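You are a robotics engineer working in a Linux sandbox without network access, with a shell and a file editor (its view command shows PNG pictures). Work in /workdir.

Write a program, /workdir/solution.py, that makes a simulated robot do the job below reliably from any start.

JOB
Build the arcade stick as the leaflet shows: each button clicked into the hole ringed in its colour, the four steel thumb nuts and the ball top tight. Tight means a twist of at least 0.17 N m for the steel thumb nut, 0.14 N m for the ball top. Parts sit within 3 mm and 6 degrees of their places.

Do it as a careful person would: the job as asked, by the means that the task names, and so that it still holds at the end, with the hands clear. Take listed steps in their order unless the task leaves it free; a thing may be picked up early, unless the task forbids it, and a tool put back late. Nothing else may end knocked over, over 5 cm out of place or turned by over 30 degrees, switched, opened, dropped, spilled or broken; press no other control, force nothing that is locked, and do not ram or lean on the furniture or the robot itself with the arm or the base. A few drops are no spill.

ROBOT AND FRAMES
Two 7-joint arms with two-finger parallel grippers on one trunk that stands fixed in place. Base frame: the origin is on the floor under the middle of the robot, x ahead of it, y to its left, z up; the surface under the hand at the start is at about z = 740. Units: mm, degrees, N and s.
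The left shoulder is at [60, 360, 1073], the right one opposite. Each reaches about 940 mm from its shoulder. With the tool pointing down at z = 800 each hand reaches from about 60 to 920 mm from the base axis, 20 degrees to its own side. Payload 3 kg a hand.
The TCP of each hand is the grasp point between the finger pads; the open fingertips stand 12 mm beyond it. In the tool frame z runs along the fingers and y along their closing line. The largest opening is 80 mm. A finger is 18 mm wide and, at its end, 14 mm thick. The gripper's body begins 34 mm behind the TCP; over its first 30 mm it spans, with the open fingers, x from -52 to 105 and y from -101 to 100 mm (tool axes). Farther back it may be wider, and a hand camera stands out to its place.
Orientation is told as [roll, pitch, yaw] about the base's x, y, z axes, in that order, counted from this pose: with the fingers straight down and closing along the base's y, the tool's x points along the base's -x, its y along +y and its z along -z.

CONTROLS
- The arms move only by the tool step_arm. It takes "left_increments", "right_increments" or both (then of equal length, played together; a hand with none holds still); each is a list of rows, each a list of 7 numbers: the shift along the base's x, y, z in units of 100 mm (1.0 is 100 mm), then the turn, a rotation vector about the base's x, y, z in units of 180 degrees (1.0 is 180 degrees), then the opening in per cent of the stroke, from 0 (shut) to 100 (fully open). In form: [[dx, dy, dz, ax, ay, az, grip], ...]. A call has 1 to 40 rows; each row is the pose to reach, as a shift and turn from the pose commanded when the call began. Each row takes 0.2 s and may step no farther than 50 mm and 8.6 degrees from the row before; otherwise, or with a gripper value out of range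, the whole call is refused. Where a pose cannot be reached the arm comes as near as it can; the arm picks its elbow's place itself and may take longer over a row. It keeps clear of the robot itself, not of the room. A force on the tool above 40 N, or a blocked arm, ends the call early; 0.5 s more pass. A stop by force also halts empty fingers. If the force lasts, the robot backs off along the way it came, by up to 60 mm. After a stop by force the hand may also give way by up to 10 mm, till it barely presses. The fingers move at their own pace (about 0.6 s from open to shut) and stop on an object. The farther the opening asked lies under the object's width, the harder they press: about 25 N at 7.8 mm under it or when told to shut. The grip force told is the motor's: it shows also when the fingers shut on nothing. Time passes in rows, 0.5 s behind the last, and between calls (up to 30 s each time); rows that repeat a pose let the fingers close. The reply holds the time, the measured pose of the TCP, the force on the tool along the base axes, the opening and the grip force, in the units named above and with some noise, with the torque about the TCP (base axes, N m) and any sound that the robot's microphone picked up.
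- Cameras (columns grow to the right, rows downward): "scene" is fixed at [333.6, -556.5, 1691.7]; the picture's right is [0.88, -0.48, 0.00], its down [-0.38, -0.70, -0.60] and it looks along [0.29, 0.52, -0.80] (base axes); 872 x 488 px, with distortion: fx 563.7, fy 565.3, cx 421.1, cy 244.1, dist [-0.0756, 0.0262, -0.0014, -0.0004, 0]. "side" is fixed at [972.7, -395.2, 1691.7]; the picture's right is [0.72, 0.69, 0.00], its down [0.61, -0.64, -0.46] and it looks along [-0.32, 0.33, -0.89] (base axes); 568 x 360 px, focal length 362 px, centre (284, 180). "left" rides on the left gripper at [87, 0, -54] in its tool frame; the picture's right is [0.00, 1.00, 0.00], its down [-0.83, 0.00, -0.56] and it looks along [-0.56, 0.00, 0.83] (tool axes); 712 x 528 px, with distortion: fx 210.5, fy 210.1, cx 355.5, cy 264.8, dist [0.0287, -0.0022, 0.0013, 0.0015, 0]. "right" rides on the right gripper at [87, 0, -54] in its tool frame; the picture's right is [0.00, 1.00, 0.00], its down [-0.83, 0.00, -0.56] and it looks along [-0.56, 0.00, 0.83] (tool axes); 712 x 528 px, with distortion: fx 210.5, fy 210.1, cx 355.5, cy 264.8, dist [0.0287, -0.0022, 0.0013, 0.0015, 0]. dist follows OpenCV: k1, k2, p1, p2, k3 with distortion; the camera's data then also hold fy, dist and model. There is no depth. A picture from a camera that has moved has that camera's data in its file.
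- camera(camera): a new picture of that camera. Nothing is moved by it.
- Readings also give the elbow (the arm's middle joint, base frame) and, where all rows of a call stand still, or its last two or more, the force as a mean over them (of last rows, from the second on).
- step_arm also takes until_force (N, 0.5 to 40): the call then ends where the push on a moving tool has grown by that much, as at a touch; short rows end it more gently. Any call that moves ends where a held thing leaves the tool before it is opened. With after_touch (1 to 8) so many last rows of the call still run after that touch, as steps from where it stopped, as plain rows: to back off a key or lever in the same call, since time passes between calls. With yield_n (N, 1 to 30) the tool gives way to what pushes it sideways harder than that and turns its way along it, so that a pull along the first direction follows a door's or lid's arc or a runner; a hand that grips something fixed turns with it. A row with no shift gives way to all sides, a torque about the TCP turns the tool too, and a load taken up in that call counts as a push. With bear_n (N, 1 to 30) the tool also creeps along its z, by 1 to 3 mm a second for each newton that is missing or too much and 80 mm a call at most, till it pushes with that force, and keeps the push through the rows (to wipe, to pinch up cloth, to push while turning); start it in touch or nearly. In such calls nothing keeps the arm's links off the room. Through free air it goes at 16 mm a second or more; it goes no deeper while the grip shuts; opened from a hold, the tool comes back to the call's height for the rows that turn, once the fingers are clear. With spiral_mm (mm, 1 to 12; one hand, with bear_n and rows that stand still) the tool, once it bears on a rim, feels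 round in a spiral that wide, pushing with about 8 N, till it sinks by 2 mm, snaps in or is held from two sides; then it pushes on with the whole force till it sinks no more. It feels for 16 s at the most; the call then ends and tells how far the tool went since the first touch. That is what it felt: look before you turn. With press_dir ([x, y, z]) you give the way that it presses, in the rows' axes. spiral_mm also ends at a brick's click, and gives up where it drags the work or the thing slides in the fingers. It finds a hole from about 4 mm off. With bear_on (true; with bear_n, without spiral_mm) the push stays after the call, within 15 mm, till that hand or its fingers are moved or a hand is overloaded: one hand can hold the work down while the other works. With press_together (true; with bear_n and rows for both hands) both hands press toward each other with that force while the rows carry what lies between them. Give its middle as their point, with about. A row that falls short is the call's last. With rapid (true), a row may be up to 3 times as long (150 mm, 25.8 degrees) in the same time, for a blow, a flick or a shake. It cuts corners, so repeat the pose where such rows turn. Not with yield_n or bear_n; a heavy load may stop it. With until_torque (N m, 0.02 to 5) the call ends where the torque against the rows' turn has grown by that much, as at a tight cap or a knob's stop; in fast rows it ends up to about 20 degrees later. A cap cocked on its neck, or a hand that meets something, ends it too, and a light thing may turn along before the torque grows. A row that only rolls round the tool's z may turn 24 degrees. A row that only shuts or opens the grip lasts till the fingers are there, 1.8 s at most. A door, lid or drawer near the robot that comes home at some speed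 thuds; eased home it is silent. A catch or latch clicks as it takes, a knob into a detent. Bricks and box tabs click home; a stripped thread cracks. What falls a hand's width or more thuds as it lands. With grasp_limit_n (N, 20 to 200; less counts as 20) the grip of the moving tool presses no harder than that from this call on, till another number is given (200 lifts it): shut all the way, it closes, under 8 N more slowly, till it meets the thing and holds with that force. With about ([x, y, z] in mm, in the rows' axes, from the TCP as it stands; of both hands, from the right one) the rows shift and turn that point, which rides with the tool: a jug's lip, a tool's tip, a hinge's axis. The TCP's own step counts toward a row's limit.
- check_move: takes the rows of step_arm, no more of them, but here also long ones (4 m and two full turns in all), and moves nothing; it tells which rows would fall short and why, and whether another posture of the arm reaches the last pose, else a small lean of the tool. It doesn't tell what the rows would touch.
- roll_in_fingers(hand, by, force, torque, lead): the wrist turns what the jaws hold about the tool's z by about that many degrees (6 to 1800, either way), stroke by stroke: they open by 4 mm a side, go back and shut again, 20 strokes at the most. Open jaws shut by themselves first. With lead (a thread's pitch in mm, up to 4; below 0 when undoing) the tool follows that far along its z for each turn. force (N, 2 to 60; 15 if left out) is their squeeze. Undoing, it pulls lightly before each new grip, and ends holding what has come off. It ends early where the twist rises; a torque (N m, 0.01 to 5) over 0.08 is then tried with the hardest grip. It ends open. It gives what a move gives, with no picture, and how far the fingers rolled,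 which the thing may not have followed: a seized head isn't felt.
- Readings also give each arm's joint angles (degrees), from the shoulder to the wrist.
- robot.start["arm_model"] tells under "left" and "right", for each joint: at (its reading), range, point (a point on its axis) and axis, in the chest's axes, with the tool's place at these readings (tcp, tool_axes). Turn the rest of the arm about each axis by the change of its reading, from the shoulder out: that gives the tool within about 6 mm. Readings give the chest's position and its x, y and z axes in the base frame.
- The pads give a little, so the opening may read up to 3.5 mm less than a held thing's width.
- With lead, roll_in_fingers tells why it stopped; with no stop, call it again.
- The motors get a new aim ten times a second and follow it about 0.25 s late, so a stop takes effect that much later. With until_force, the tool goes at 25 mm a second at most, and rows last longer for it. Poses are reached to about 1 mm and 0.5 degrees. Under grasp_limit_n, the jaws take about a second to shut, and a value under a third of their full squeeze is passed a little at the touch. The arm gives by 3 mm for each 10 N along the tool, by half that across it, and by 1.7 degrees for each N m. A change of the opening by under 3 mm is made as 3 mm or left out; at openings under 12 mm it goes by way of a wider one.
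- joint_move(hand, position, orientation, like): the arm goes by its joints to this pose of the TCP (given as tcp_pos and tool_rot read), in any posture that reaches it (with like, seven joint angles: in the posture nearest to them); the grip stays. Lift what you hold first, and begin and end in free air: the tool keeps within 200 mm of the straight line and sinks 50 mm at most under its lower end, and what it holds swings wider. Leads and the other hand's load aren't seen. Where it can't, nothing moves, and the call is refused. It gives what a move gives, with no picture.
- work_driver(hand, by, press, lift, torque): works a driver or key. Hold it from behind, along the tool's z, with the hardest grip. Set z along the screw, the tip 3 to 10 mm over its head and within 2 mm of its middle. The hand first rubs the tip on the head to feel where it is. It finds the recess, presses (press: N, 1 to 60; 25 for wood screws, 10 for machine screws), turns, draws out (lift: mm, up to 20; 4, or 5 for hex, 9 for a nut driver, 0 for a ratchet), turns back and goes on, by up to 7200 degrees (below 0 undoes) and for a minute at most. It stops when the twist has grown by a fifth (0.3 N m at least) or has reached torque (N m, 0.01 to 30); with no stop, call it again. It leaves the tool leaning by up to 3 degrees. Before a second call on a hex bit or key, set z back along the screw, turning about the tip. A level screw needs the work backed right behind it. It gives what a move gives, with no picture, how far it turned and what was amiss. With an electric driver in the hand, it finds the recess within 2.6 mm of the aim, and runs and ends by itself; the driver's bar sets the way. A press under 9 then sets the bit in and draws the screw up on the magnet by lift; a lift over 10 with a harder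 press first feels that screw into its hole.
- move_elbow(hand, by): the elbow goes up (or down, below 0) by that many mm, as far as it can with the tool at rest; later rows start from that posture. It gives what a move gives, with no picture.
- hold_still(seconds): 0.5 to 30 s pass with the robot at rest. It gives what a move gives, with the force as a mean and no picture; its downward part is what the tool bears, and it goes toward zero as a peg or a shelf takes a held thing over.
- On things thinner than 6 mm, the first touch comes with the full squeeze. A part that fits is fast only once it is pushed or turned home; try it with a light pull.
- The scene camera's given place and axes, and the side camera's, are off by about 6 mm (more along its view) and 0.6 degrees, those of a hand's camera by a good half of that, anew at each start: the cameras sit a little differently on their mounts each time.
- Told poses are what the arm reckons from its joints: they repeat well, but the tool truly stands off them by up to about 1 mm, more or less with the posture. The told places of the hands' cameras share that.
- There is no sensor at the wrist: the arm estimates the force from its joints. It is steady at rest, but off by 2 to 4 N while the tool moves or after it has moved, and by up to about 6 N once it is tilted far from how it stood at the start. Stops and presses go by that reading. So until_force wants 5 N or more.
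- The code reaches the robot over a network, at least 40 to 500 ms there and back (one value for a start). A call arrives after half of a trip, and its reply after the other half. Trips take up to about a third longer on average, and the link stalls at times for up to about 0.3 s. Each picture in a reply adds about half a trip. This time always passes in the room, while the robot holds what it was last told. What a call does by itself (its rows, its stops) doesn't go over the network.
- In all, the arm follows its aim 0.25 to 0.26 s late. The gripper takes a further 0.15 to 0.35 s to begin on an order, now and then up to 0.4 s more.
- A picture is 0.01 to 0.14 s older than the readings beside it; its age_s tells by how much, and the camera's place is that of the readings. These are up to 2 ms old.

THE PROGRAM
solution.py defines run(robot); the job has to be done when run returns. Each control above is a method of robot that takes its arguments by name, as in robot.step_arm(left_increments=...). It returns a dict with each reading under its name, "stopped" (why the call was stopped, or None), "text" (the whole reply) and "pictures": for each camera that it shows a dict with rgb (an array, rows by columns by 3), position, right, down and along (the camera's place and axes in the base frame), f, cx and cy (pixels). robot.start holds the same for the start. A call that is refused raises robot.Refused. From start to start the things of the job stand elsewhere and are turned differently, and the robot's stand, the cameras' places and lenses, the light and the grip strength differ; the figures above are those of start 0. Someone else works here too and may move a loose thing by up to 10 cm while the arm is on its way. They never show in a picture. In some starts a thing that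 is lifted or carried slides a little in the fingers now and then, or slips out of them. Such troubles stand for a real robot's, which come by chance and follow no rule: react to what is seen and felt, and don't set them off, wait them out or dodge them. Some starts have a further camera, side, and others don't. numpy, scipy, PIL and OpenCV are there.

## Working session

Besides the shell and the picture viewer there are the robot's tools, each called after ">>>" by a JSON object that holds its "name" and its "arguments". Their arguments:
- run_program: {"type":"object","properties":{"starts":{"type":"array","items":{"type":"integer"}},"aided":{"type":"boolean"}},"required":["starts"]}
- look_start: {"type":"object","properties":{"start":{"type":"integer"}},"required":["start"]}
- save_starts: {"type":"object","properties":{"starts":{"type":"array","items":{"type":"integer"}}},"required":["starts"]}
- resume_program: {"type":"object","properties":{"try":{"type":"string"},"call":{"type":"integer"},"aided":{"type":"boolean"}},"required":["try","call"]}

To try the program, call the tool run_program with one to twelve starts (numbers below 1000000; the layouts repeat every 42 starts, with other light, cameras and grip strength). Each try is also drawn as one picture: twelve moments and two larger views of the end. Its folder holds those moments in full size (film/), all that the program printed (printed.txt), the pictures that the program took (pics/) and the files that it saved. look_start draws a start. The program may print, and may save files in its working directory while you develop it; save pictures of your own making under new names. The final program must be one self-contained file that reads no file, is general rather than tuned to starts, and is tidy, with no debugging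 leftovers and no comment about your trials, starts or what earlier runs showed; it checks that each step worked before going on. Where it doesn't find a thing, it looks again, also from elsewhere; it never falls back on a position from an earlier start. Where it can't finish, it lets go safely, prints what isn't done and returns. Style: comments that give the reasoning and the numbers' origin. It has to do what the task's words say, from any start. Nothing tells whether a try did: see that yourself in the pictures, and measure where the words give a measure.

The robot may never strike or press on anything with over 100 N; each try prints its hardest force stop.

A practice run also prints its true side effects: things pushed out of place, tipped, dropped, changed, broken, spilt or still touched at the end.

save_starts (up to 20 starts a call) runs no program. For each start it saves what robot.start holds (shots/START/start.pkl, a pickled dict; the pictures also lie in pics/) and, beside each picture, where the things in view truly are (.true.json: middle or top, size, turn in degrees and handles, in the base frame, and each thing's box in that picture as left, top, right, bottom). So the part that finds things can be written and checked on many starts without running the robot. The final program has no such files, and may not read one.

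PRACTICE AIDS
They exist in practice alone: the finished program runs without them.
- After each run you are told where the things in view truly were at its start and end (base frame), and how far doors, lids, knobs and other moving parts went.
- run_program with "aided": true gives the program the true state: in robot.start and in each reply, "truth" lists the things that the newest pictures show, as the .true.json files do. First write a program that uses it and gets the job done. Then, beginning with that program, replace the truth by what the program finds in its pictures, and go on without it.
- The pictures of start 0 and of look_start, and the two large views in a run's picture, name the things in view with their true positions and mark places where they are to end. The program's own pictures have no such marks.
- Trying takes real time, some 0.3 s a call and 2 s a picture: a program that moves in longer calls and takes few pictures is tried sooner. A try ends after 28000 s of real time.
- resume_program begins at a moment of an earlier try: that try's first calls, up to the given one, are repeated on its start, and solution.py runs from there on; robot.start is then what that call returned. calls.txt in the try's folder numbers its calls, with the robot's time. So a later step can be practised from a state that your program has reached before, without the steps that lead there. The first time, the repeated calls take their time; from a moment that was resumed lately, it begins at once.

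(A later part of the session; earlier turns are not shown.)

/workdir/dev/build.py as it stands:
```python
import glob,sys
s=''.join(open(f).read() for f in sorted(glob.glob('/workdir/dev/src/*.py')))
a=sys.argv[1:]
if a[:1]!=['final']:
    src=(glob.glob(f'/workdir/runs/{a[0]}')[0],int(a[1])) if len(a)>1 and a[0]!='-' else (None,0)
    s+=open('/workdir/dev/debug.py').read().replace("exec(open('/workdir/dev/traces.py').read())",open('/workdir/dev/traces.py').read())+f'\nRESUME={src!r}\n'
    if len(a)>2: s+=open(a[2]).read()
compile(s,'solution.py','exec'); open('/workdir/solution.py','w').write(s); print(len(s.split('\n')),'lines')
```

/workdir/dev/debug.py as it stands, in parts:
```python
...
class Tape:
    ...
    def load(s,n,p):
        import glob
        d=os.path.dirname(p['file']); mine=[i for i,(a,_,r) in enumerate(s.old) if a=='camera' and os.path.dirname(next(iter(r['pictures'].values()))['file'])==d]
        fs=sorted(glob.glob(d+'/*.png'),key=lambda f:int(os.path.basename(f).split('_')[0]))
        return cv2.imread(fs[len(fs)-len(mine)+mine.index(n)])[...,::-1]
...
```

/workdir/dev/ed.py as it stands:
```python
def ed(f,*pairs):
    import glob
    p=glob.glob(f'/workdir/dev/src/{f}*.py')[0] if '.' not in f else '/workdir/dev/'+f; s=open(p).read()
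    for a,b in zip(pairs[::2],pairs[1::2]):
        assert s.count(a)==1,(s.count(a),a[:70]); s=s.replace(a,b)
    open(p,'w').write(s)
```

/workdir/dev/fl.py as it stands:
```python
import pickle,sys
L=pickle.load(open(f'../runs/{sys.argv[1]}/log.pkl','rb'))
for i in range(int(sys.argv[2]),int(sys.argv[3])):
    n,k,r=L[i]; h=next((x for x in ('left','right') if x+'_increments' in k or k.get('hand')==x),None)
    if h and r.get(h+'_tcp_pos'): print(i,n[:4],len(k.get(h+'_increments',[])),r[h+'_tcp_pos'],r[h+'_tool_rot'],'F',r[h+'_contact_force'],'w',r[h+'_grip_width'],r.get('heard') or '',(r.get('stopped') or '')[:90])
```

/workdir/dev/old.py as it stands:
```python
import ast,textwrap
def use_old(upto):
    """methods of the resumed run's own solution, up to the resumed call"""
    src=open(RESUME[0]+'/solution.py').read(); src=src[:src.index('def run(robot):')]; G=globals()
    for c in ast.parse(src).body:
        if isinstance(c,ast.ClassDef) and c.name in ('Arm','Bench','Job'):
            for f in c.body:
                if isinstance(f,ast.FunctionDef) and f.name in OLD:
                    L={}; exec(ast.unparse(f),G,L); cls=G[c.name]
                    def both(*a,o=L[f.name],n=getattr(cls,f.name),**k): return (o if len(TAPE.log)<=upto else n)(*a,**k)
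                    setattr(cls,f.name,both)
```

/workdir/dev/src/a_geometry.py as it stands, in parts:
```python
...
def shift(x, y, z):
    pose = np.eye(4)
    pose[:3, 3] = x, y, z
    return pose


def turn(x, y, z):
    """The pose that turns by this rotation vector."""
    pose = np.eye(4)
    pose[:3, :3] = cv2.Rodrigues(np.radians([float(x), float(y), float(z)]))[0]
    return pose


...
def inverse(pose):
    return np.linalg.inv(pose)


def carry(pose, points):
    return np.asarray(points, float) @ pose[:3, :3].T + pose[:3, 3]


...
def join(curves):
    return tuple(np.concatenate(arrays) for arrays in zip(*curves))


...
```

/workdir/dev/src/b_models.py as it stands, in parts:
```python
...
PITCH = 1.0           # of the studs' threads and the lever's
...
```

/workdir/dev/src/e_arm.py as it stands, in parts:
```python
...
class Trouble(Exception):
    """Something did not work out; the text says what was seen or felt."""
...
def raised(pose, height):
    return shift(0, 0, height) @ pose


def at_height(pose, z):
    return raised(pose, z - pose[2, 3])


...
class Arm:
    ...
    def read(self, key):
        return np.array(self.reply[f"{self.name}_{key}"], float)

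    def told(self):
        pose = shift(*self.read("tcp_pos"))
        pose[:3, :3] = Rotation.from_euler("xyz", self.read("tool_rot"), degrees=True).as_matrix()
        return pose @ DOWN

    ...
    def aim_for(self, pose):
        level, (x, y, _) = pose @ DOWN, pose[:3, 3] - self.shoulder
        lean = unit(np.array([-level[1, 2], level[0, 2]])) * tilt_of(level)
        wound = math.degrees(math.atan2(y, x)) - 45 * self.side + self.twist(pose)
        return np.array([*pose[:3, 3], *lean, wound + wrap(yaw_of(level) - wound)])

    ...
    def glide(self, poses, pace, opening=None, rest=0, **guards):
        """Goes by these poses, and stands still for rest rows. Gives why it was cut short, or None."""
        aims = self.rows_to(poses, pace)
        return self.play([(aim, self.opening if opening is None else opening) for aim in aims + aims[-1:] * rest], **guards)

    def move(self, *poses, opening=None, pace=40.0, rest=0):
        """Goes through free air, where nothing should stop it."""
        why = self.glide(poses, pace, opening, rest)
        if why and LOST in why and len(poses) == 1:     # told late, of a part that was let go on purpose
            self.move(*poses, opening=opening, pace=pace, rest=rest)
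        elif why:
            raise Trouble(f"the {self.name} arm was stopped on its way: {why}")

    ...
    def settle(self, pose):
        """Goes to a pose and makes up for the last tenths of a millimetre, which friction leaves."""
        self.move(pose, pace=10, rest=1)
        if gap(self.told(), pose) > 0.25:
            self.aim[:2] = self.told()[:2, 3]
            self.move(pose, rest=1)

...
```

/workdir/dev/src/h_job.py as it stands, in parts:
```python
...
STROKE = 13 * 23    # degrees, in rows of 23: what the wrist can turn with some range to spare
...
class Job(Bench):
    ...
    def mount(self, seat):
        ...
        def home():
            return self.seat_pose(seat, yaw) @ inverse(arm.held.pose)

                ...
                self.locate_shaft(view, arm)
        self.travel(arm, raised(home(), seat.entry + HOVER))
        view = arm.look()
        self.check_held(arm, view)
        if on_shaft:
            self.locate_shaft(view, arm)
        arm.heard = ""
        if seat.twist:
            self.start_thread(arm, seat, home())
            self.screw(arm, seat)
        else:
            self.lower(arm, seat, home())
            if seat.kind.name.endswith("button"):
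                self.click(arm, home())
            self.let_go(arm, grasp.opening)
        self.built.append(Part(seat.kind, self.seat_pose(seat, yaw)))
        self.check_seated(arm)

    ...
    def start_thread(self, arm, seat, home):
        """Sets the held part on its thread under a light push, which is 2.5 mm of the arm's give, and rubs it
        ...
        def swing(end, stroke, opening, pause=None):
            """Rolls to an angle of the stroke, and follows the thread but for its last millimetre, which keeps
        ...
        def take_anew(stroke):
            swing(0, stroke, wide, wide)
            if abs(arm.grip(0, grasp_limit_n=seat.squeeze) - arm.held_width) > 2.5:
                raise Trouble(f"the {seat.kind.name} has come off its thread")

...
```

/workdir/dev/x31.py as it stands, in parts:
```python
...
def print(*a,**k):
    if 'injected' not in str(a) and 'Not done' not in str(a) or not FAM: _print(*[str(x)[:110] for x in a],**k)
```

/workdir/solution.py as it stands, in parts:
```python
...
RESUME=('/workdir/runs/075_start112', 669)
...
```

```bash
cd /workdir/dev; sed -n '/def start_thread/,/def shows_seated/p' ../runs/075_start108/solution.py; python3 fl.py 075_start108 280 296; echo; python3 fl.py 078_start108 284 300; cat traces.py | head -60
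```

```text
    def start_thread(self, arm, seat, home):
        """Sets the held part on its thread under a light push, which is 2.5 mm of the arm's give, and
        stirs it in a small circle. The chamfers draw it in from some 3 mm off."""
        pushed = raised(home, seat.halt - 2.5)
        arm.move(raised(home, seat.entry + 4), pace=8)
        arm.settle(raised(home, seat.entry + 1.5))
        aims = arm.rows_to([pushed, *(pushed @ shift(x, y, 0) for x, y in FEELING[1:7]), pushed], 1)
        if arm.play([(aim, 0) for aim in aims + aims[-1:] * 2]):        # the jolt as it takes may stop the arm
            arm.play([(aim, 0) for aim in arm.rows_to([at_height(arm.pose, pushed[2, 3])], 1)])

    def screw(self, arm, seat):
        """Turns the part about its own axis, stroke by stroke, till the fingers slip on it."""
        start, hold, wide = arm.told() @ arm.held.pose, inverse(arm.held.pose), arm.held_width + 10
        first, arm.held = arm.aim_for(arm.told()), None
        strokes = math.ceil((seat.halt / PITCH + 0.5) * 360 / STROKE)

        def swing(end, stroke, opening, pause=None):
            """Rolls to an angle of the stroke, and follows the thread but for its last millimetre, which keeps
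            the fingertips off the panel. First it may stand for 3 rows with another opening."""
            begin, depth = (first - arm.aim)[[5, 2]]
            way = np.linspace((begin, depth), (end, min(stroke * STROKE / 360 * PITCH, seat.halt - 1)),
                              math.ceil(abs(end - begin) / 23.01) + 1)
            aims = [arm.aim_for(raised(start @ turn(0, 0, -angle), -down) @ hold) for angle, down in way]
            arm.play(([(aims[0], pause)] * 3 if pause else [(aims[0], opening)]) + [(aim, opening) for aim in aims[1:]])

        def take_anew(stroke):
            swing(0, stroke, wide, wide)
            if abs(arm.grip(0, grasp_limit_n=seat.squeeze) - arm.held_width) > 2.5:
                raise Trouble(f"the {seat.kind.name} has come off its thread")

        for stroke in range(strokes):
            swing(STROKE, stroke + 1, 0)
            take_anew(stroke + 1)
        for _ in range(3):
            # Fingers that shut while they turn bite harder than sliding ones: a weak grip needs that.
            if seat.kind is NUT and arm.read("finger_force") < 33:
                for blow in range(9):
                    swing((blow % 3 + 1) * STROKE / 3, strokes, 0, wide - 4)
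                    if blow % 3 == 2:
                        take_anew(strokes)
            if arm.feels_twist(seat.twist):
                return
            take_anew(strokes)
            swing(STROKE, strokes, 0)
            take_anew(strokes)
        self.doubts.append(f"a {seat.kind.name} is screwed down, but its twist could not be felt")
        arm.grip(wide)

    def shows_seated(self, view, part):
280 step 14 [469.6, -125.3, 834.4] [-0.2, 0.0, -132.4] F [-0.6, 1.8, 0.9] w 21.8  
282 step 10 [529.1, -61.3, 830.1] [-0.2, 0.2, -132.4] F [-0.6, 0.1, 0.2] w 21.8  
284 step 3 [528.8, -61.1, 814.2] [-0.1, 0.2, -132.4] F [0.0, 0.1, 1.3] w 21.8  
285 step 2 [528.7, -61.0, 812.0] [-0.2, 0.2, -132.4] F [0.2, -0.1, 2.7] w 21.8  
286 step 2 [528.7, -61.0, 812.0] [-0.2, 0.2, -132.4] F [0.2, -0.2, 3.0] w 21.8  
287 step 16 [529.8, -60.2, 810.1] [-0.1, 0.4, -132.4] F [-0.1, 1.0, 10.3] w 21.8  
288 step 14 [528.9, -59.4, 810.3] [0.0, 0.5, -71.5] F [0.3, -1.7, 3.0] w 21.8  
289 step 16 [529.5, -60.0, 809.1] [0.0, 0.5, -131.9] F [-1.3, 0.5, 0.8] w 31.6  
290 step 4 [529.8, -60.5, 809.9] [0.0, 0.5, -132.6] F [-1.0, 0.8, 3.2] w 0.0  
291 step 4 [530.3, -61.0, 809.9] [0.0, 0.5, -132.7] F [0.1, -0.5, 2.3] w 7.8  
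292 step 17 [529.8, -60.4, 889.6] [-0.1, 0.5, -132.6] F [-1.2, 0.4, -1.2] w 8.2  
293 move 0 [529.9, -60.0, 889.9] [-0.1, 0.5, -132.6] F [0.0, 0.1, -0.4] w 8.2  
294 step 37 [529.8, -60.4, 879.4] [-0.4, 0.1, -57.5] F [-1.1, -0.7, 0.9] w 79.2  

284 step 3 [528.8, -61.1, 814.2] [-0.1, 0.2, -132.4] F [0.0, 0.1, 1.3] w 21.8  
285 step 2 [528.7, -61.0, 812.0] [-0.2, 0.2, -132.4] F [0.2, -0.1, 2.7] w 21.8  
286 step 2 [528.7, -61.0, 812.0] [-0.2, 0.2, -132.4] F [0.2, -0.2, 3.0] w 21.8  
287 step 9 [529.4, -60.8, 810.4] [-0.1, 0.3, -132.4] F [-2.9, -1.4, 13.9] w 21.8  
288 step 39 [527.9, -60.4, 809.5] [-0.4, 0.5, -132.4] F [0.3, 1.2, 0.3] w 21.1  stopped in row 21 (right hand): the force on the tool passed its limit at 40 N (the readin
289 step 4 [527.9, -60.4, 809.5] [-0.3, 0.5, -132.4] F [-1.9, 0.1, 7.8] w 21.1  
290 step 39 [528.0, -60.3, 809.4] [-0.1, 0.4, -132.4] F [0.4, 1.2, 0.4] w 21.1  stopped in row 14 (right hand): the force on the tool changed by as much as was asked; the
291 step 6 [528.0, -60.3, 809.4] [-0.1, 0.4, -132.5] F [-2.9, -0.4, 11.1] w 21.1  
292 step 39 [528.0, -60.3, 809.4] [-0.1, 0.3, -132.4] F [0.4, 1.9, 0.8] w 21.1  stopped in row 15 (right hand): the force on the tool changed by as much as was asked; the
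293 step 6 [528.0, -60.3, 809.4] [-0.2, 0.3, -132.5] F [-2.3, -0.5, 10.0] w 21.1  
294 step 39 [528.1, -60.3, 809.4] [-0.3, 0.6, -132.6] F [-0.1, 1.0, 1.3] w 21.1  stopped in row 27 (right hand): the force on the tool changed by as much as was asked; the
295 step 6 [528.1, -60.3, 809.4] [-0.2, 0.6, -132.7] F [-3.0, -1.0, 11.2] w 21.1  
trace(Bench,'survey',lambda r,s:'case '+pp(s.built[0].pose)+' mounts '+' '.join(str(a.mount[:3,3])+str(rotvec_of(a.mount@inverse(a.told_mount))) for a in s.arms))
trace(Bench,'take_stock',lambda r,s,*a:'; '.join(f'{p.kind.name[:6]} {p.pose[0,3]:.0f},{p.pose[1,3]:.0f} {p.score:.2f}' for p in s.loose)+' MISSING '+str([k.name for k in KINDS if k.count>sum(p.kind is k for p in s.loose+s.built+s.fixtures)]))
trace(Bench,'best_grasp',lambda g,s,parts,targets=None,ignored=():f'{parts[0].kind.name} mounting={bool(targets)} '+(f'{g.arm.name} cost {g.cost:.1f} w{g.width:.1f} at {pp(g.part.pose@g.hold)} to {pp(g.target@g.hold)}' if g else 'none'))
trace(Bench,'follow',lambda r,s,p,v,reach:pp(p.pose)+f' {LAST[0].score:.2f} {r}')
LAST=[None]
_ex=examine
def examine(*a,**k):
    LAST[0]=_ex(*a,**k); return LAST[0]
trace(Bench,'fit_held',lambda r,s,a,*x,**k:f'{a.held.pose[:3,3]} {rotvec_of(a.held.pose@DOWN)} {a.held.score:.2f} w{a.read("grip_width")} f{a.read("finger_force")}')
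trace(Job,'check_held',lambda r,s,a,*x,**k:f'{a.held.pose[:3,3]} {rotvec_of(a.held.pose@DOWN)} {a.held.score:.2f} w{a.read("grip_width")}')
trace(Job,'locate',lambda r,s,*a,**k:pp(s.built[0].pose))
trace(Job,'locate_shaft',lambda r,s,*a,**k:str(carry(inverse(s.built[0].pose),s.known(LEVER).pose[:3,3])))
trace(Arm,'touch',lambda r,a,*x,**k:f'left {r:.1f} {pp(a.told())} F{a.read("contact_force")} {"stop" if a.reply["stopped"] else ""} '+' '.join(l for l in a.reply['text'].split('\n') if 'heard' in l))
for _n in ('mount','lower','click','screw','put_down','pick'): trace(Job if hasattr(Job,_n) and _n in Job.__dict__ else Bench,_n,lambda r,*a,**k:'ok')
trace(Job,'recover',lambda r,s:'done')
trace(Job,'read_rings',lambda r,s:str([k.name[:3] for k in s.rings.values()]))
trace(Arm,'can_follow',lambda r,a,p:'' if r else 'NO '+TAPE.log[-1][2]['text'][:120])
trace(Arm,'lift_elbow',lambda r,a:str(a.read('joint angles').round()) if TAPE.log[-1][0]=='move_elbow' else '')

trace(Arm,'feels_twist',lambda r,a,t:f'{r} '+str([x for x in a.reply['text'].split('\n') if x.startswith(('fingers r','strokes'))]))
trace(Job,'start_thread',lambda r,s,a,seat,home:f'{(a.told()-home)[:3,3]} F{a.read("contact_force")} '+str([x[-22:] for x in a.reply['text'].split('\n') if 'first touch' in x]))

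trace(Arm,'unwind',lambda r,a:str(a.read('joint angles').round()))
trace(Bench,'search',lambda r,a,*x:'done')
_fh=find_hole
def find_hole(b,v):
    r=_fh(b,v); say('hole',None if r is None else (round(tilt_of(r)),r[:3,2]),carry(b.pose,BALL_MIDDLE*UP)); return r
def _loud(name):
    f=getattr(Job,name)
    def g(*a,**k):
        try: return f(*a,**k)
        except Trouble: raise
        except Exception: say('CRASH',traceback.format_exc()); print('CRASH in',name); raise
    setattr(Job,name,g)
for _n in ('mount','recover','stand_ball','survey','read_rings'): _loud(_n)Traceback (most recent call last):
  File "/workdir/dev/fl.py", line 4, in <module>
    n,k,r=L[i]; h=next((x for x in ('left','right') if x+'_increments' in k or k.get('hand')==x),None)
          ~^^^
IndexError: list index out of range
```

```bash
cd /workdir/dev; cat > t60.py <<'E'
import pickle,glob,numpy as np,sys
for d in sorted(glob.glob('../runs/'+sys.argv[1]+'_*')):
    try: L=pickle.load(open(d+'/log.pkl','rb'))
    except Exception: continue
    out=[]
    for i,(n,k,r) in enumerate(L):
        h=next((x for x in ('left','right') if x+'_increments' in k),None)
        if n!='step_arm' or not h: continue
        rows=np.array(k[h+'_increments'])
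        if len(rows)==14 and rows[:,6].max()==0 and abs(abs(rows[1,5])*180-23)<1:
            p=L[i-1]
            if 'grasp_limit_n' in p[1] or p[2].get(h+'_tcp_pos') is None: continue
            out.append(f"{i}:{r[h+'_tcp_pos'][2]-p[2][h+'_tcp_pos'][2]:.1f}"+(' STOP '+r['stopped'][:80] if r.get('stopped') else ''))
    print(d[8:],' '.join(out))
E
python3 t60.py '07*'; python3 t60.py '06*'; grep -n "feels_twist\|screw\|start_thread" ../runs/075_start105/trace.txt | cut -c1-260
```

```text
070_start6010 
071_start6010 
072_start6010 
073_start6010 
074_start3001 
074_start3002 
074_start4002 
074_start4004 420:-0.7
075_start105 142:-0.8 213:-0.6 279:-1.0 347:-0.7 797:-0.8
075_start106 143:-0.9 194:-1.2 309:-1.1
075_start107 235:-0.5 284:-0.5 686:-0.3
075_start108 225:-0.9 288:0.2 368:0.2 510:-0.5
075_start109 205:-0.6 269:-0.8
075_start110 143:-0.6 190:-0.4 238:-0.6 664:-0.5
075_start111 161:-0.9 227:-1.0 290:-0.9 370:-0.7
075_start112 147:-1.2 STOP stopped in row 8 (right hand): the force on the tool passed its limit at 40 N (t 201:-0.7 249:-0.7 344:-0.8
076_start108 225:-0.9
077_start108 225:-0.9 297:-0.3
078_start108 225:-0.9
079_start112 147:-1.2 STOP stopped in row 8 (right hand): the force on the tool passed its limit at 40 N (t 201:-0.7 249:-0.7 344:-0.8
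060_start5011 
061_start5011 
062_start5011 
063_start5011 
064_start5011 
065_start5011 
066_start5005 
067_start5005 
068_start5005 
069_start6010 
069_start6013 
069_start6019 
069_start6026 
52:141 232s start_thread [-0.19 -0.03  6.45] F[-2.1 -2.1  8.2] []
54:166 319s feels_twist True ['fingers rolled: 2.0', 'strokes: 2']
55:166 319s screw ok
77:212 413s start_thread [-0.26 -0.2   5.94] F[-1.1 -0.9  5.8] []
78:237 497s feels_twist False ['fingers rolled: 60.0', 'strokes: 1']
79:243 526s feels_twist False ['fingers rolled: 60.0', 'strokes: 2']
80:249 545s feels_twist False ['fingers rolled: 60.0', 'strokes: 1']
81:255 559s screw ok
93:278 600s start_thread [0.34 0.56 6.08] F[-3.4  3.2  6.1] []
95:303 688s feels_twist True ['fingers rolled: 2.0', 'strokes: 2']
96:303 688s screw ok
119:346 777s start_thread [ 0.14 -0.09  4.93] F[-0.9 -2.4  5.9] []
121:371 862s feels_twist True ['fingers rolled: 1.0', 'strokes: 2']
122:371 862s screw ok
326:796 1465s start_thread [0.23 1.65 6.68] F[-0.7  0.1  5.2] []
328:824 1564s feels_twist True ['fingers rolled: 1.0', 'strokes: 2']
329:824 1564s screw ok
```

```bash
cd /workdir/dev; python3 fl.py 075_start105 208 256; python3 - <<'E'
import pickle
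L=pickle.load(open('../runs/075_start105/log.pkl','rb'))
for i in (166,237,243,249,303):
    print(i,L[i][1] if L[i][0]!='step_arm' else '',L[i][2]['text'][:900]); print()
E
ls ../runs/075_start105; grep -n "fit_held\|check_held" ../runs/075_start105/trace.txt | sed -n 7,20p
```

```text
209 step 2 [658.3, 111.7, 816.0] [-0.1, -0.2, -126.5] F [0.2, 0.0, 3.0] w 21.4  
210 step 2 [658.5, 111.9, 813.4] [-0.1, -0.2, -126.5] F [0.4, -0.4, 2.6] w 21.4  
211 step 2 [657.7, 111.1, 813.6] [-0.1, -0.2, -126.5] F [0.7, 1.0, 2.3] w 21.4  
212 step 16 [657.8, 111.2, 809.3] [-0.1, -0.2, -126.5] F [-1.1, -0.9, 5.8] w 21.2  
213 step 14 [658.7, 110.1, 808.7] [0.1, -0.2, -65.5] F [4.8, 0.2, -0.7] w 21.2  
214 step 16 [656.9, 111.5, 808.1] [0.0, -0.2, -126.7] F [-0.6, -0.3, 0.2] w 31.3  
215 step 4 [657.1, 111.4, 808.1] [0.0, -0.2, -126.8] F [0.4, -1.5, -0.1] w 21.2  
216 step 14 [658.1, 111.2, 807.5] [0.1, 0.0, -65.7] F [3.9, 2.2, -0.8] w 21.2  
217 step 16 [657.5, 110.5, 808.4] [0.0, -0.3, -126.4] F [1.3, 1.2, -0.8] w 31.3  
218 step 4 [657.3, 111.0, 807.6] [-0.1, -0.4, -126.4] F [0.3, 1.5, -0.7] w 21.2  
219 step 14 [658.8, 110.4, 806.7] [0.0, 0.0, -65.5] F [-0.2, -2.1, 0.9] w 21.2  
220 step 16 [656.9, 111.7, 806.9] [-0.2, -0.4, -126.1] F [-0.1, 1.4, 0.9] w 31.3  
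221 step 4 [657.4, 111.2, 806.9] [-0.2, -0.4, -126.7] F [-0.8, 1.9, 1.8] w 21.2  
222 step 14 [658.4, 110.8, 806.2] [0.0, 0.2, -66.0] F [3.3, 2.9, 0.1] w 21.2  
223 step 16 [657.8, 111.6, 806.4] [0.0, -0.2, -126.3] F [-0.5, -0.1, 1.0] w 31.3  
224 step 4 [657.6, 111.2, 806.5] [0.0, -0.3, -126.5] F [-1.8, -1.1, 2.2] w 21.2  
225 step 14 [658.4, 110.8, 806.0] [0.0, 0.1, -66.1] F [2.9, 1.7, 0.4] w 21.2  
226 step 16 [657.5, 111.2, 804.9] [-0.2, -0.3, -126.2] F [-0.1, 1.4, 1.3] w 31.3  
227 step 4 [657.6, 111.2, 805.2] [-0.1, -0.2, -126.3] F [0.8, 0.8, 1.0] w 21.2  
228 step 14 [658.5, 110.9, 804.6] [0.0, -0.1, -65.8] F [5.2, 1.5, 0.4] w 21.2  
229 step 16 [657.6, 110.4, 804.2] [-0.1, -0.1, -126.3] F [0.6, -0.5, -1.0] w 31.3  
230 step 4 [657.6, 110.6, 804.3] [0.0, -0.1, -126.3] F [0.2, -2.4, 0.0] w 21.2  
231 step 14 [658.5, 110.6, 803.9] [0.0, 0.1, -65.8] F [1.0, 2.2, 1.7] w 21.2  
232 step 16 [657.4, 111.4, 804.4] [-0.1, -0.5, -125.8] F [-0.6, 1.3, 2.2] w 31.3  
233 step 4 [657.5, 111.1, 804.4] [-0.1, -0.5, -126.6] F [0.8, 1.5, 1.5] w 21.4  
234 step 14 [658.5, 111.3, 805.1] [0.1, 0.0, -64.9] F [3.3, 3.4, 1.2] w 21.1  
235 step 16 [657.5, 111.0, 804.4] [0.1, -0.3, -126.2] F [-0.9, 1.3, 0.3] w 31.1  
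236 step 4 [657.3, 111.0, 804.3] [0.0, -0.3, -126.3] F [-2.7, 0.3, 1.1] w 21.1  
237 roll 0 [657.4, 111.6, 803.9] [0.1, -0.5, 173.6] F [0.0, 0.7, -0.6] w 33.3  
238 step 6 [657.1, 111.2, 804.3] [-0.2, 0.2, -126.0] F [0.2, 0.3, 1.7] w 30.4  
239 step 4 [657.3, 110.7, 804.8] [-0.1, 0.2, -126.7] F [1.3, 0.6, 0.7] w 21.1  
240 step 14 [658.3, 111.7, 805.4] [0.0, 0.1, -65.4] F [2.3, 4.6, -0.6] w 21.1  
241 step 16 [656.9, 111.7, 804.9] [-0.1, -0.2, -126.0] F [-1.5, 1.0, 0.1] w 30.9  
242 step 4 [657.5, 110.9, 805.1] [-0.1, -0.1, -126.7] F [0.6, 1.1, 0.6] w 21.1  
243 roll 0 [657.5, 111.8, 805.0] [-0.1, -0.3, 167.4] F [-0.8, 0.1, 1.2] w 33.7  
244 step 6 [658.2, 111.3, 804.6] [0.1, 0.2, -125.8] F [-0.6, 0.5, 0.4] w 30.6  
245 step 4 [658.0, 111.4, 804.6] [0.1, 0.1, -126.2] F [0.1, -0.8, -0.2] w 21.1  
246 step 14 [658.5, 111.5, 804.9] [0.1, 0.5, -65.0] F [3.1, 2.6, -0.2] w 21.1  
247 step 16 [657.5, 110.7, 803.8] [0.1, 0.2, -126.3] F [-1.0, 1.5, 1.2] w 31.1  
248 step 4 [657.6, 110.8, 803.9] [0.1, 0.2, -126.2] F [-1.3, 0.7, 1.9] w 21.1  
249 roll 0 [657.8, 111.7, 803.8] [-0.1, -0.2, 173.6] F [0.1, -0.4, 0.3] w 33.2  
250 step 6 [658.3, 111.0, 804.6] [0.2, 0.0, -126.0] F [-1.8, 0.7, -0.9] w 30.3  
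251 step 4 [658.2, 111.2, 804.5] [-0.1, 0.1, -126.4] F [-1.1, -0.9, 1.3] w 21.1  
252 step 14 [658.7, 111.1, 804.5] [0.1, 0.3, -65.1] F [1.4, 1.5, -0.2] w 21.1  
253 step 16 [657.4, 111.1, 803.9] [-0.1, -0.2, -126.1] F [0.2, 1.4, 1.9] w 30.9  
254 step 4 [657.7, 111.2, 804.3] [0.0, -0.1, -126.1] F [-0.2, 0.8, 1.1] w 21.1  
255 step 4 [657.8, 111.2, 804.4] [0.0, -0.1, -126.6] F [-0.1, 0.4, 1.1] w 30.9  
166 {'hand': 'right', 'by': 60, 'torque': 0.18, 'lead': 1.0, 'force': 25} time_s: 318.9
left_tcp_pos: [330.0, 559.9, 1080.0]
left_tool_rot: [0.0, 0.4, 0.0]
left_contact_force: [-2.0, 2.9, 0.4]
left_mean force: [-1.97, 2.85, 0.41]
left_moment: [-0.29, -0.39, -0.07]
left_grip_width: 78.9
left_finger_force: 0.0
left_joint angles: [-11.5, -42.1, -22.2, 152.8, -16.0, 68.3, -22.2]
left_elbow: [-98.1, 360.1, 1359.1]
right_tcp_pos: [525.8, 110.9, 804.4]
right_tool_rot: [0.0, 0.5, -128.3]
right_contact_force: [0.8, -1.4, 0.0]
right_mean force: [0.78, -1.35, 0.01]
right_moment: [0.1, 0.05, 0.01]
right_grip_width: 34.2
right_finger_force: 0.0
right_joint angles: [34.3, 41.4, 11.9, 100.5, -12.5, 38.8, -178.7]
right_elbow: [272.8, -194.0, 1257.1]
chest position: [0.2, 0.0, 1072.9]
chest axes: [[1.0, 0.0, 0.0], [0.0, 1.0, 0.0], [0.0, 0.0, 1.0]]
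fingers rolled: 2.0
strokes: 2
stopped: the twist at the wrist rose to the torque asked for

237 {'hand': 'right', 'by': 60, 'torque': 0.18, 'lead': 1.0, 'force': 25} time_s: 497.0
left_tcp_pos: [330.0, 559.9, 1080.0]
left_tool_rot: [0.0, 0.4, 0.0]
left_contact_force: [0.8, 2.8, 1.0]
left_mean force: [0.62, 2.93, 1.05]
left_moment: [-0.44, -0.08, -0.16]
left_grip_width: 78.9
left_finger_force: 0.0
left_joint angles: [-11.6, -42.1, -22.1, 152.8, -16.0, 68.2, -22.2]
left_elbow: [-98.0, 359.1, 1359.1]
right_tcp_pos: [657.4, 111.6, 803.9]
right_tool_rot: [0.1, -0.5, 173.6]
right_contact_force: [0.0, 0.7, -0.6]
right_mean force: [-0.2, 1.11, 0.11]
right_moment: [-0.06, -0.08, 0.04]
right_grip_width: 33.3
right_finger_force: 0.0
right_joint angles: [26.2, 60.7, 18.7, 65.7, -19.2, 56.9, -127.0]
right_elbow: [329.8, -198.0, 1159.0]
chest position: [0.2, 0.0, 1072.9]
chest axes: [[1.0, 0.0, 0.0], [0.0, 1.0, 0.0], [0.0, 0.0, 1.0]]
fingers rolled: 60.0
strokes: 1

243 {'hand': 'right', 'by': 60, 'torque': 0.18, 'lead': 1.0, 'force': 25} time_s: 525.9
left_tcp_pos: [330.0, 559.9, 1080.0]
left_tool_rot: [0.0, 0.4, 0.0]
left_contact_force: [-0.1, 2.3, 0.6]
left_mean force: [-0.07, 2.25, 0.67]
left_moment: [-0.3, 0.01, -0.24]
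left_grip_width: 78.9
left_finger_force: 0.0
left_joint angles: [-11.6, -42.1, -22.1, 152.8, -16.0, 68.2, -22.2]
left_elbow: [-98.0, 359.1, 1359.1]
right_tcp_pos: [657.5, 111.8, 805.0]
right_tool_rot: [-0.1, -0.3, 167.4]
right_contact_force: [-0.8, 0.1, 1.2]
right_mean force: [-1.03, 0.19, 1.27]
right_moment: [-0.11, -0.14, 0.13]
right_grip_width: 33.7
right_finger_force: 0.0
right_joint angles: [25.8, 60.6, 19.3, 66.2, -19.9, 56.4, -120.6]
right_elbow: [331.2, -198.9, 1160.0]
chest position: [0.2, 0.0, 1072.9]
chest axes: [[1.0, 0.0, 0.0], [0.0, 1.0, 0.0], [0.0, 0.0, 1.0]]
fingers rolled: 60.0
strokes: 2

249 {'hand': 'right', 'by': 60, 'torque': 0.18, 'lead': 1.0, 'force': 25} time_s: 544.8
left_tcp_pos: [330.0, 559.9, 1080.0]
left_tool_rot: [0.0, 0.4, 0.0]
left_contact_force: [-0.6, 1.9, 0.6]
left_mean force: [-0.58, 1.93, 0.63]
left_moment: [-0.12, -0.16, -0.11]
left_grip_width: 78.9
left_finger_force: 0.0
left_joint angles: [-11.6, -42.1, -22.1, 152.8, -16.0, 68.2, -22.3]
left_elbow: [-98.0, 359.1, 1359.1]
right_tcp_pos: [657.8, 111.7, 803.8]
right_tool_rot: [-0.1, -0.2, 173.6]
right_contact_force: [0.1, -0.4, 0.3]
right_mean force: [-0.12, -0.33, 0.34]
right_moment: [-0.06, -0.01, 0.01]
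right_grip_width: 33.2
right_finger_force: 0.1
right_joint angles: [23.1, 61.8, 23.7, 65.7, -24.6, 57.3, -124.8]
right_elbow: [335.9, -206.1, 1156.1]
chest position: [0.2, 0.0, 1072.9]
chest axes: [[1.0, 0.0, 0.0], [0.0, 1.0, 0.0], [0.0, 0.0, 1.0]]
fingers rolled: 60.0
strokes: 1

303 {'hand': 'left', 'by': 60, 'torque': 0.18, 'lead': 1.0, 'force': 25} time_s: 687.5
left_tcp_pos: [528.8, -112.7, 804.8]
left_tool_rot: [0.0, 1.2, 57.8]
left_contact_force: [-0.3, 1.1, -1.0]
left_mean force: [-0.12, 1.3, -1.0]
left_moment: [-0.13, -0.14, -0.09]
left_grip_width: 33.2
left_finger_force: 0.0
left_joint angles: [59.8, 42.6, -16.1, 99.1, 18.6, 40.6, 91.2]
left_elbow: [217.1, 136.0, 1251.9]
right_tcp_pos: [329.8, -559.9, 1079.9]
right_tool_rot: [-0.1, -0.1, 0.0]
right_contact_force: [1.1, -0.5, 0.2]
right_mean force: [1.17, -0.47, 0.19]
right_moment: [0.08, 0.08, 0.03]
right_grip_width: 79.7
right_finger_force: 0.0
right_joint angles: [-55.2, -41.1, 16.8, 153.4, 12.0, 66.8, -47.2]
right_elbow: [-5.1, -224.8, 1363.1]
chest position: [0.2, 0.0, 1072.9]
chest axes: [[1.0, 0.0, 0.0], [0.0, 1.0, 0.0], [0.0, 0.0, 1.0]]
fingers rolled: 2.0
strokes: 2
stopped: the twist at the wrist rose to the torque asked for

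calls.txt
film
film.png
log.pkl
pics
printed.txt
solution.py
trace.txt
33:104 171s fit_held [-4.02  3.47  4.11] [-0.25 -0.16 57.91] 0.97 w19.7 f42.8
35:107 178s check_held [-4.03  3.5   4.18] [-0.18 -0.15 58.  ] 0.97 w19.6
46:131 214s fit_held [ 0.41 -0.07 13.17] [-0.1  -0.33 44.81] 0.71 w21.1 f42.7
48:134 221s check_held [ 0.39 -0.07 13.27] [-0.1  -0.33 44.81] 0.65 w21.1
51:137 226s check_held [ 0.38 -0.07 13.48] [-0.1  -0.33 44.81] 0.73 w21.1
62:180 338s fit_held [ 1.05 -0.08 13.14] [ 0.09 -0.02 74.96] 0.62 w21.4 f42.7
72:203 395s fit_held [ 0.07 -0.11 13.18] [ 0.05  0.01 30.04] 0.56 w21.4 f41.9
74:206 404s check_held [ 0.07 -0.11 13.48] [ 0.05  0.01 30.04] 0.77 w21.4
76:208 406s check_held [ 0.07 -0.11 13.58] [ 0.05  0.01 30.04] 0.62 w21.4
88:269 584s fit_held [ 0.01 -0.13 13.17] [   0.35   -0.39 -119.94] 0.53 w21.2 f42.1
90:272 592s check_held [ 0.01 -0.13 13.55] [   0.35   -0.39 -119.94] 0.70 w20.9
92:274 594s check_held [-0.02 -0.13 13.52] [   0.35   -0.39 -119.94] 0.74 w20.9
113:336 760s fit_held [ 0.33 -0.04 13.05] [  0.04  -0.48 150.  ] 0.74 w21.1 f41.9
115:339 766s check_held [ 0.33 -0.03 13.02] [  0.04  -0.48 150.  ] 0.69 w21.1
```

```bash
cd /workdir/dev; cat > t61.py <<'E'
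import pickle,glob,numpy as np,sys
for d in sorted(glob.glob('../runs/'+sys.argv[1])):
    try: L=pickle.load(open(d+'/log.pkl','rb'))
    except Exception: continue
    out=[]
    for i,(n,k,r) in enumerate(L):
        h=next((x for x in ('left','right') if x+'_increments' in k or k.get('hand')==x),None)
        if n=='roll_in_fingers':
            print(d[8:],i,h[0],' '.join(out),'=>',r['fingers rolled'] if 'fingers rolled' in r else '',r.get('strokes'),(r['stopped'] or '')[:25]); out=[]
        if n!='step_arm' or not h: continue
        rows=np.array(k[h+'_increments'])
        if len(rows)==14 and rows[:,6].max()==0 and abs(abs(rows[-1,5])*180-61)<3:
            out.append(f"{r[h+'_moment'][2]:.2f}"); f=r[h+'_finger_force']
E
python3 t61.py '075_*'
```

```text
075_start105 166 r 0.08 0.02 0.00 0.04 0.01 -0.02 -0.05 0.08 => 2.0 2 the twist at the wrist ro
075_start105 237 r -0.03 0.00 -0.01 -0.04 0.03 0.06 -0.13 0.27 => 60.0 1 
075_start105 243 r 0.35 => 60.0 2 
075_start105 249 r 0.26 => 60.0 1 
075_start105 303 l 0.12 -0.03 -0.20 -0.19 0.06 0.05 -0.13 -0.11 -0.08 => 2.0 2 the twist at the wrist ro
075_start105 371 r 0.15 -0.04 -0.02 -0.03 0.03 0.12 -0.04 -0.09 => 1.0 2 the twist at the wrist ro
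075_start105 824 r 0.02 0.00 0.13 0.12 0.06 0.06 0.08 0.42 0.51 => 1.0 2 the twist at the wrist ro
075_start106 167 l 0.01 0.19 -0.05 -0.03 -0.05 0.08 0.01 0.00 => 2.0 2 the twist at the wrist ro
075_start106 218 l -0.05 0.01 0.12 0.11 0.10 -0.04 0.05 0.11 => 2.0 2 the twist at the wrist ro
075_start106 268 r 0.01 0.04 -0.08 -0.17 0.12 -0.21 0.29 => 21.0 2 the twist at the wrist ro
075_start106 333 r 0.14 0.05 0.06 0.06 0.09 -0.04 -0.03 0.11 => 0.0 2 the twist at the wrist ro
075_start106 716 r 0.06 0.13 0.17 0.00 -0.01 0.17 0.03 0.23 => 1.0 2 the twist at the wrist ro
075_start107 162 l -0.05 -0.02 -0.02 -0.02 -0.01 -0.08 -0.02 => 2.0 2 the twist at the wrist ro
075_start107 210 l -0.03 -0.08 0.07 -0.10 0.00 0.09 0.03 => 2.0 2 the twist at the wrist ro
075_start107 259 r 0.00 -0.03 0.02 -0.06 -0.04 -0.01 -0.03 0.14 => 57.0 4 the twist at the wrist ro
075_start107 308 r -0.06 -0.14 -0.06 -0.10 -0.10 -0.11 -0.07 0.03 => 2.0 2 the twist at the wrist ro
075_start107 713 r -0.05 -0.04 -0.16 -0.06 -0.11 -0.01 -0.02 0.08 -0.08 => 3.0 2 the twist at the wrist ro
075_start108 179 l 0.15 0.24 0.19 0.17 0.10 0.15 0.37 => 60.0 3 
075_start108 200 l 0.32 => 2.0 2 the twist at the wrist ro
075_start108 264 r 0.14 0.03 -0.01 0.01 -0.03 -0.07 -0.01 -0.10 => 21.0 2 the twist at the wrist ro
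075_start108 549 l -0.05 0.00 0.19 0.08 0.13 0.21 0.25 0.27 0.47 0.22 => 2.0 2 the twist at the wrist ro
075_start109 180 l -0.01 0.08 0.00 0.00 -0.10 -0.03 0.13 => 22.0 2 the twist at the wrist ro
075_start109 244 r -0.09 -0.01 0.04 0.01 0.04 -0.11 -0.04 0.02 => 2.0 2 the twist at the wrist ro
075_start109 308 r -0.06 -0.07 -0.23 0.01 -0.06 -0.16 0.02 0.05 => 17.0 2 the twist at the wrist ro
075_start109 372 r -0.10 -0.07 -0.04 -0.02 0.03 -0.07 -0.16 => 2.0 2 the twist at the wrist ro
075_start109 787 r -0.05 0.06 -0.08 -0.08 -0.12 -0.08 0.19 0.16 => 1.0 2 the twist at the wrist ro
075_start110 167 r 0.06 -0.01 0.07 0.07 -0.01 -0.13 -0.03 0.23 => 22.0 2 the twist at the wrist ro
075_start110 214 r 0.15 0.01 0.05 0.13 0.03 0.06 0.15 0.21 => 2.0 2 the twist at the wrist ro
075_start110 262 r 0.08 -0.02 0.13 -0.02 0.01 -0.07 0.10 0.14 => 11.0 2 the twist at the wrist ro
075_start110 325 r 0.11 0.10 0.12 0.03 0.12 0.08 0.18 => 1.0 2 the twist at the wrist ro
075_start110 691 r 0.01 0.12 0.01 -0.05 0.05 0.13 0.16 0.38 0.28 => 2.0 2 the twist at the wrist ro
075_start111 200 r 0.11 0.20 0.12 0.15 0.11 0.05 0.06 0.05 => 2.0 2 the twist at the wrist ro
075_start111 266 r 0.03 0.14 0.17 0.07 0.14 0.12 0.21 0.36 => 21.0 2 the twist at the wrist ro
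075_start111 329 r 0.12 0.18 0.25 0.22 0.21 0.13 0.21 0.26 => 0.0 2 the twist at the wrist ro
075_start111 409 r 0.07 0.09 0.24 0.14 0.22 0.21 0.23 0.08 => 60.0 1 
075_start111 430 r 0.31 => 0.0 2 the twist at the wrist ro
075_start111 800 r 0.14 0.15 0.19 0.21 0.15 0.17 0.48 0.38 => 1.0 2 the twist at the wrist ro
075_start112 171 r 0.12 -0.02 0.02 -0.02 0.07 -0.05 -0.03 0.10 => 60.0 1 
075_start112 177 r 0.17 => 18.0 2 the twist at the wrist ro
075_start112 225 l 0.55 0.18 0.37 0.40 0.28 0.41 0.27 0.43 => 2.0 2 the twist at the wrist ro
075_start112 273 l 0.43 0.36 0.38 0.35 0.46 0.43 0.32 0.70 => 22.0 2 the twist at the wrist ro
075_start112 368 l 0.51 0.53 0.44 0.31 0.57 0.41 0.39 0.85 => 16.0 2 the twist at the wrist ro
```

```bash
cd /workdir/dev; cat > e1.py <<'E'
from ed import ed
s=open('src/h_job.py').read()
a=s.index('    def start_thread('); b=s.index('        def swing(')
s=s[:a]+'''    def start_thread(self, arm, seat, home, far):
        """Sets the held part on its thread under a light push, which is 2.5 mm of the arm's give, and rubs
        it to and fro. The chamfers draw it in from 1.5 mm off; friction eats about as much of a rub."""
        pushed = raised(home, seat.halt - 2.5)
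        rubs = [pushed @ shift(*carry(turn(0, 0, angle), [0, far, 0])) for angle in (0, 180, 300, 120, 240, 60)]
        if arm.glide([pushed, *rubs, pushed], 1, rest=2):       # the jolt as it takes may stop the arm
            arm.glide([at_height(arm.pose, pushed[2, 3])], 1)

    def screw(self, arm, seat, home):
        """Turns the part about its own axis, stroke by stroke, till the fingers slip on it."""
        hold, wide = inverse(arm.held.pose), arm.held_width + 10
        strokes = math.ceil((seat.halt / PITCH + 0.5) * 360 / STROKE)

'''+s[b:]
open('src/h_job.py','w').write(s)
ed('h_job','''        for stroke in range(strokes):
            swing(STROKE, stroke + 1, 0)
            take_anew(stroke + 1)
''','''        arm.move(raised(home, seat.entry + 4), pace=8)
        arm.settle(raised(home, seat.entry + 1.5))
        for far in (1, 3.8, 5.5):
            self.start_thread(arm, seat, home, far)
            start, first = arm.told() @ arm.held.pose, arm.aim_for(arm.told())
            swing(STROKE, 1, 0)
            if first[2] - arm.told()[2, 3] > 0.15:      # only its thread draws it down; else it would fall when let go
                break
            swing(0, 0, 0)
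        else:
            raise Trouble(f"the {seat.kind.name} does not take its thread")
        arm.held = None
        take_anew(1)
        for stroke in range(2, strokes + 1):
            swing(STROKE, stroke, 0)
            take_anew(stroke)
''','''            self.start_thread(arm, seat, home())
            self.screw(arm, seat)
''','''            self.screw(arm, seat, home())
''')
E
cat ed.py; PYTHONPATH=. python3 e1.py; sed -n '/def start_thread/,/def shows_seated/p' src/h_job.py
```

```text
def ed(f,*pairs):
    import glob
    p=glob.glob(f'/workdir/dev/src/{f}*.py')[0] if '.' not in f else '/workdir/dev/'+f; s=open(p).read()
    for a,b in zip(pairs[::2],pairs[1::2]):
        assert s.count(a)==1,(s.count(a),a[:70]); s=s.replace(a,b)
    open(p,'w').write(s)
    def start_thread(self, arm, seat, home, far):
        """Sets the held part on its thread under a light push, which is 2.5 mm of the arm's give, and rubs
        it to and fro. The chamfers draw it in from 1.5 mm off; friction eats about as much of a rub."""
        pushed = raised(home, seat.halt - 2.5)
        rubs = [pushed @ shift(*carry(turn(0, 0, angle), [0, far, 0])) for angle in (0, 180, 300, 120, 240, 60)]
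        if arm.glide([pushed, *rubs, pushed], 1, rest=2):       # the jolt as it takes may stop the arm
            arm.glide([at_height(arm.pose, pushed[2, 3])], 1)

    def screw(self, arm, seat, home):
        """Turns the part about its own axis, stroke by stroke, till the fingers slip on it."""
        hold, wide = inverse(arm.held.pose), arm.held_width + 10
        strokes = math.ceil((seat.halt / PITCH + 0.5) * 360 / STROKE)

        def swing(end, stroke, opening, pause=None):
            """Rolls to an angle of the stroke, and follows the thread but for its last millimetre, which keeps
            the fingertips off the panel. First it may stand for 3 rows with another opening."""
            begin, depth = (first - arm.aim)[[5, 2]]
            way = np.linspace((begin, depth), (end, min(stroke * STROKE / 360 * PITCH, seat.halt - 1)),
                              math.ceil(abs(end - begin) / 23.01) + 1)
            aims = [arm.aim_for(raised(start @ turn(0, 0, -angle), -down) @ hold) for angle, down in way]
            arm.play(([(aims[0], pause)] * 3 if pause else [(aims[0], opening)]) + [(aim, opening) for aim in aims[1:]])

        def take_anew(stroke):
            swing(0, stroke, wide, wide)
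            if abs(arm.grip(0, grasp_limit_n=seat.squeeze) - arm.held_width) > 2.5:
                raise Trouble(f"the {seat.kind.name} has come off its thread")

        arm.move(raised(home, seat.entry + 4), pace=8)
        arm.settle(raised(home, seat.entry + 1.5))
        for far in (1, 3.8, 5.5):
            self.start_thread(arm, seat, home, far)
            start, first = arm.told() @ arm.held.pose, arm.aim_for(arm.told())
            swing(STROKE, 1, 0)
            if first[2] - arm.told()[2, 3] > 0.15:      # only its thread draws it down; else it would fall when let go
                break
            swing(0, 0, 0)
        else:
            raise Trouble(f"the {seat.kind.name} does not take its thread")
        arm.held = None
        take_anew(1)
        for stroke in range(2, strokes + 1):
            swing(STROKE, stroke, 0)
            take_anew(stroke)
        for _ in range(3):
            # Fingers that shut while they turn bite harder than sliding ones: a weak grip needs that.
            if seat.kind is NUT and arm.read("finger_force") < 33:
                for blow in range(9):
                    swing((blow % 3 + 1) * STROKE / 3, strokes, 0, wide - 4)
                    if blow % 3 == 2:
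                        take_anew(strokes)
            if arm.feels_twist(seat.twist):
                return
            take_anew(strokes)
            swing(STROKE, strokes, 0)
            take_anew(strokes)
        self.doubts.append(f"a {seat.kind.name} is screwed down, but its twist could not be felt")
        arm.grip(wide)

    def shows_seated(self, view, part):
```

```bash
cd /workdir/dev; sed -i "s/trace(Job,'start_thread',lambda r,s,a,seat,home:f'/trace(Job,'start_thread',lambda r,s,a,seat,home,*far:f'{far} /" traces.py; cat old.py > x52.py; cat >> x52.py <<'E'
_st,_sc=Job.start_thread,Job.screw; STASH=[None]
def st(s,arm,seat,home,*far):
    if far: return _st(s,arm,seat,home,*far)
    STASH[0]=home
def sc(s,arm,seat,home=None): return _sc(s,arm,seat,STASH[0] if home is None else home)
Job.start_thread,Job.screw=st,sc
OLD=('lift_elbow','start_thread','screw','mount','travel','route','follow'); use_old(RESUME[1])
_ins=Job.insist
def ins(s,seat):
    if seat.kind.name.endswith('button'): raise Trouble('end of test')
    _ins(s,seat)
Job.insist=ins
E
python3 build.py '075_start108' 283 x52.py; sed -n 280,288p ../runs/075_start108/calls.txt | cut -c1-120
```

```text
2245 lines
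280 632.0 s step_arm
281 632.0 s camera
282 634.8 s step_arm
283 634.9 s camera
284 636.1 s step_arm
285 637.1 s step_arm
286 638.0 s step_arm
287 641.8 s step_arm
288 645.1 s step_arm
```

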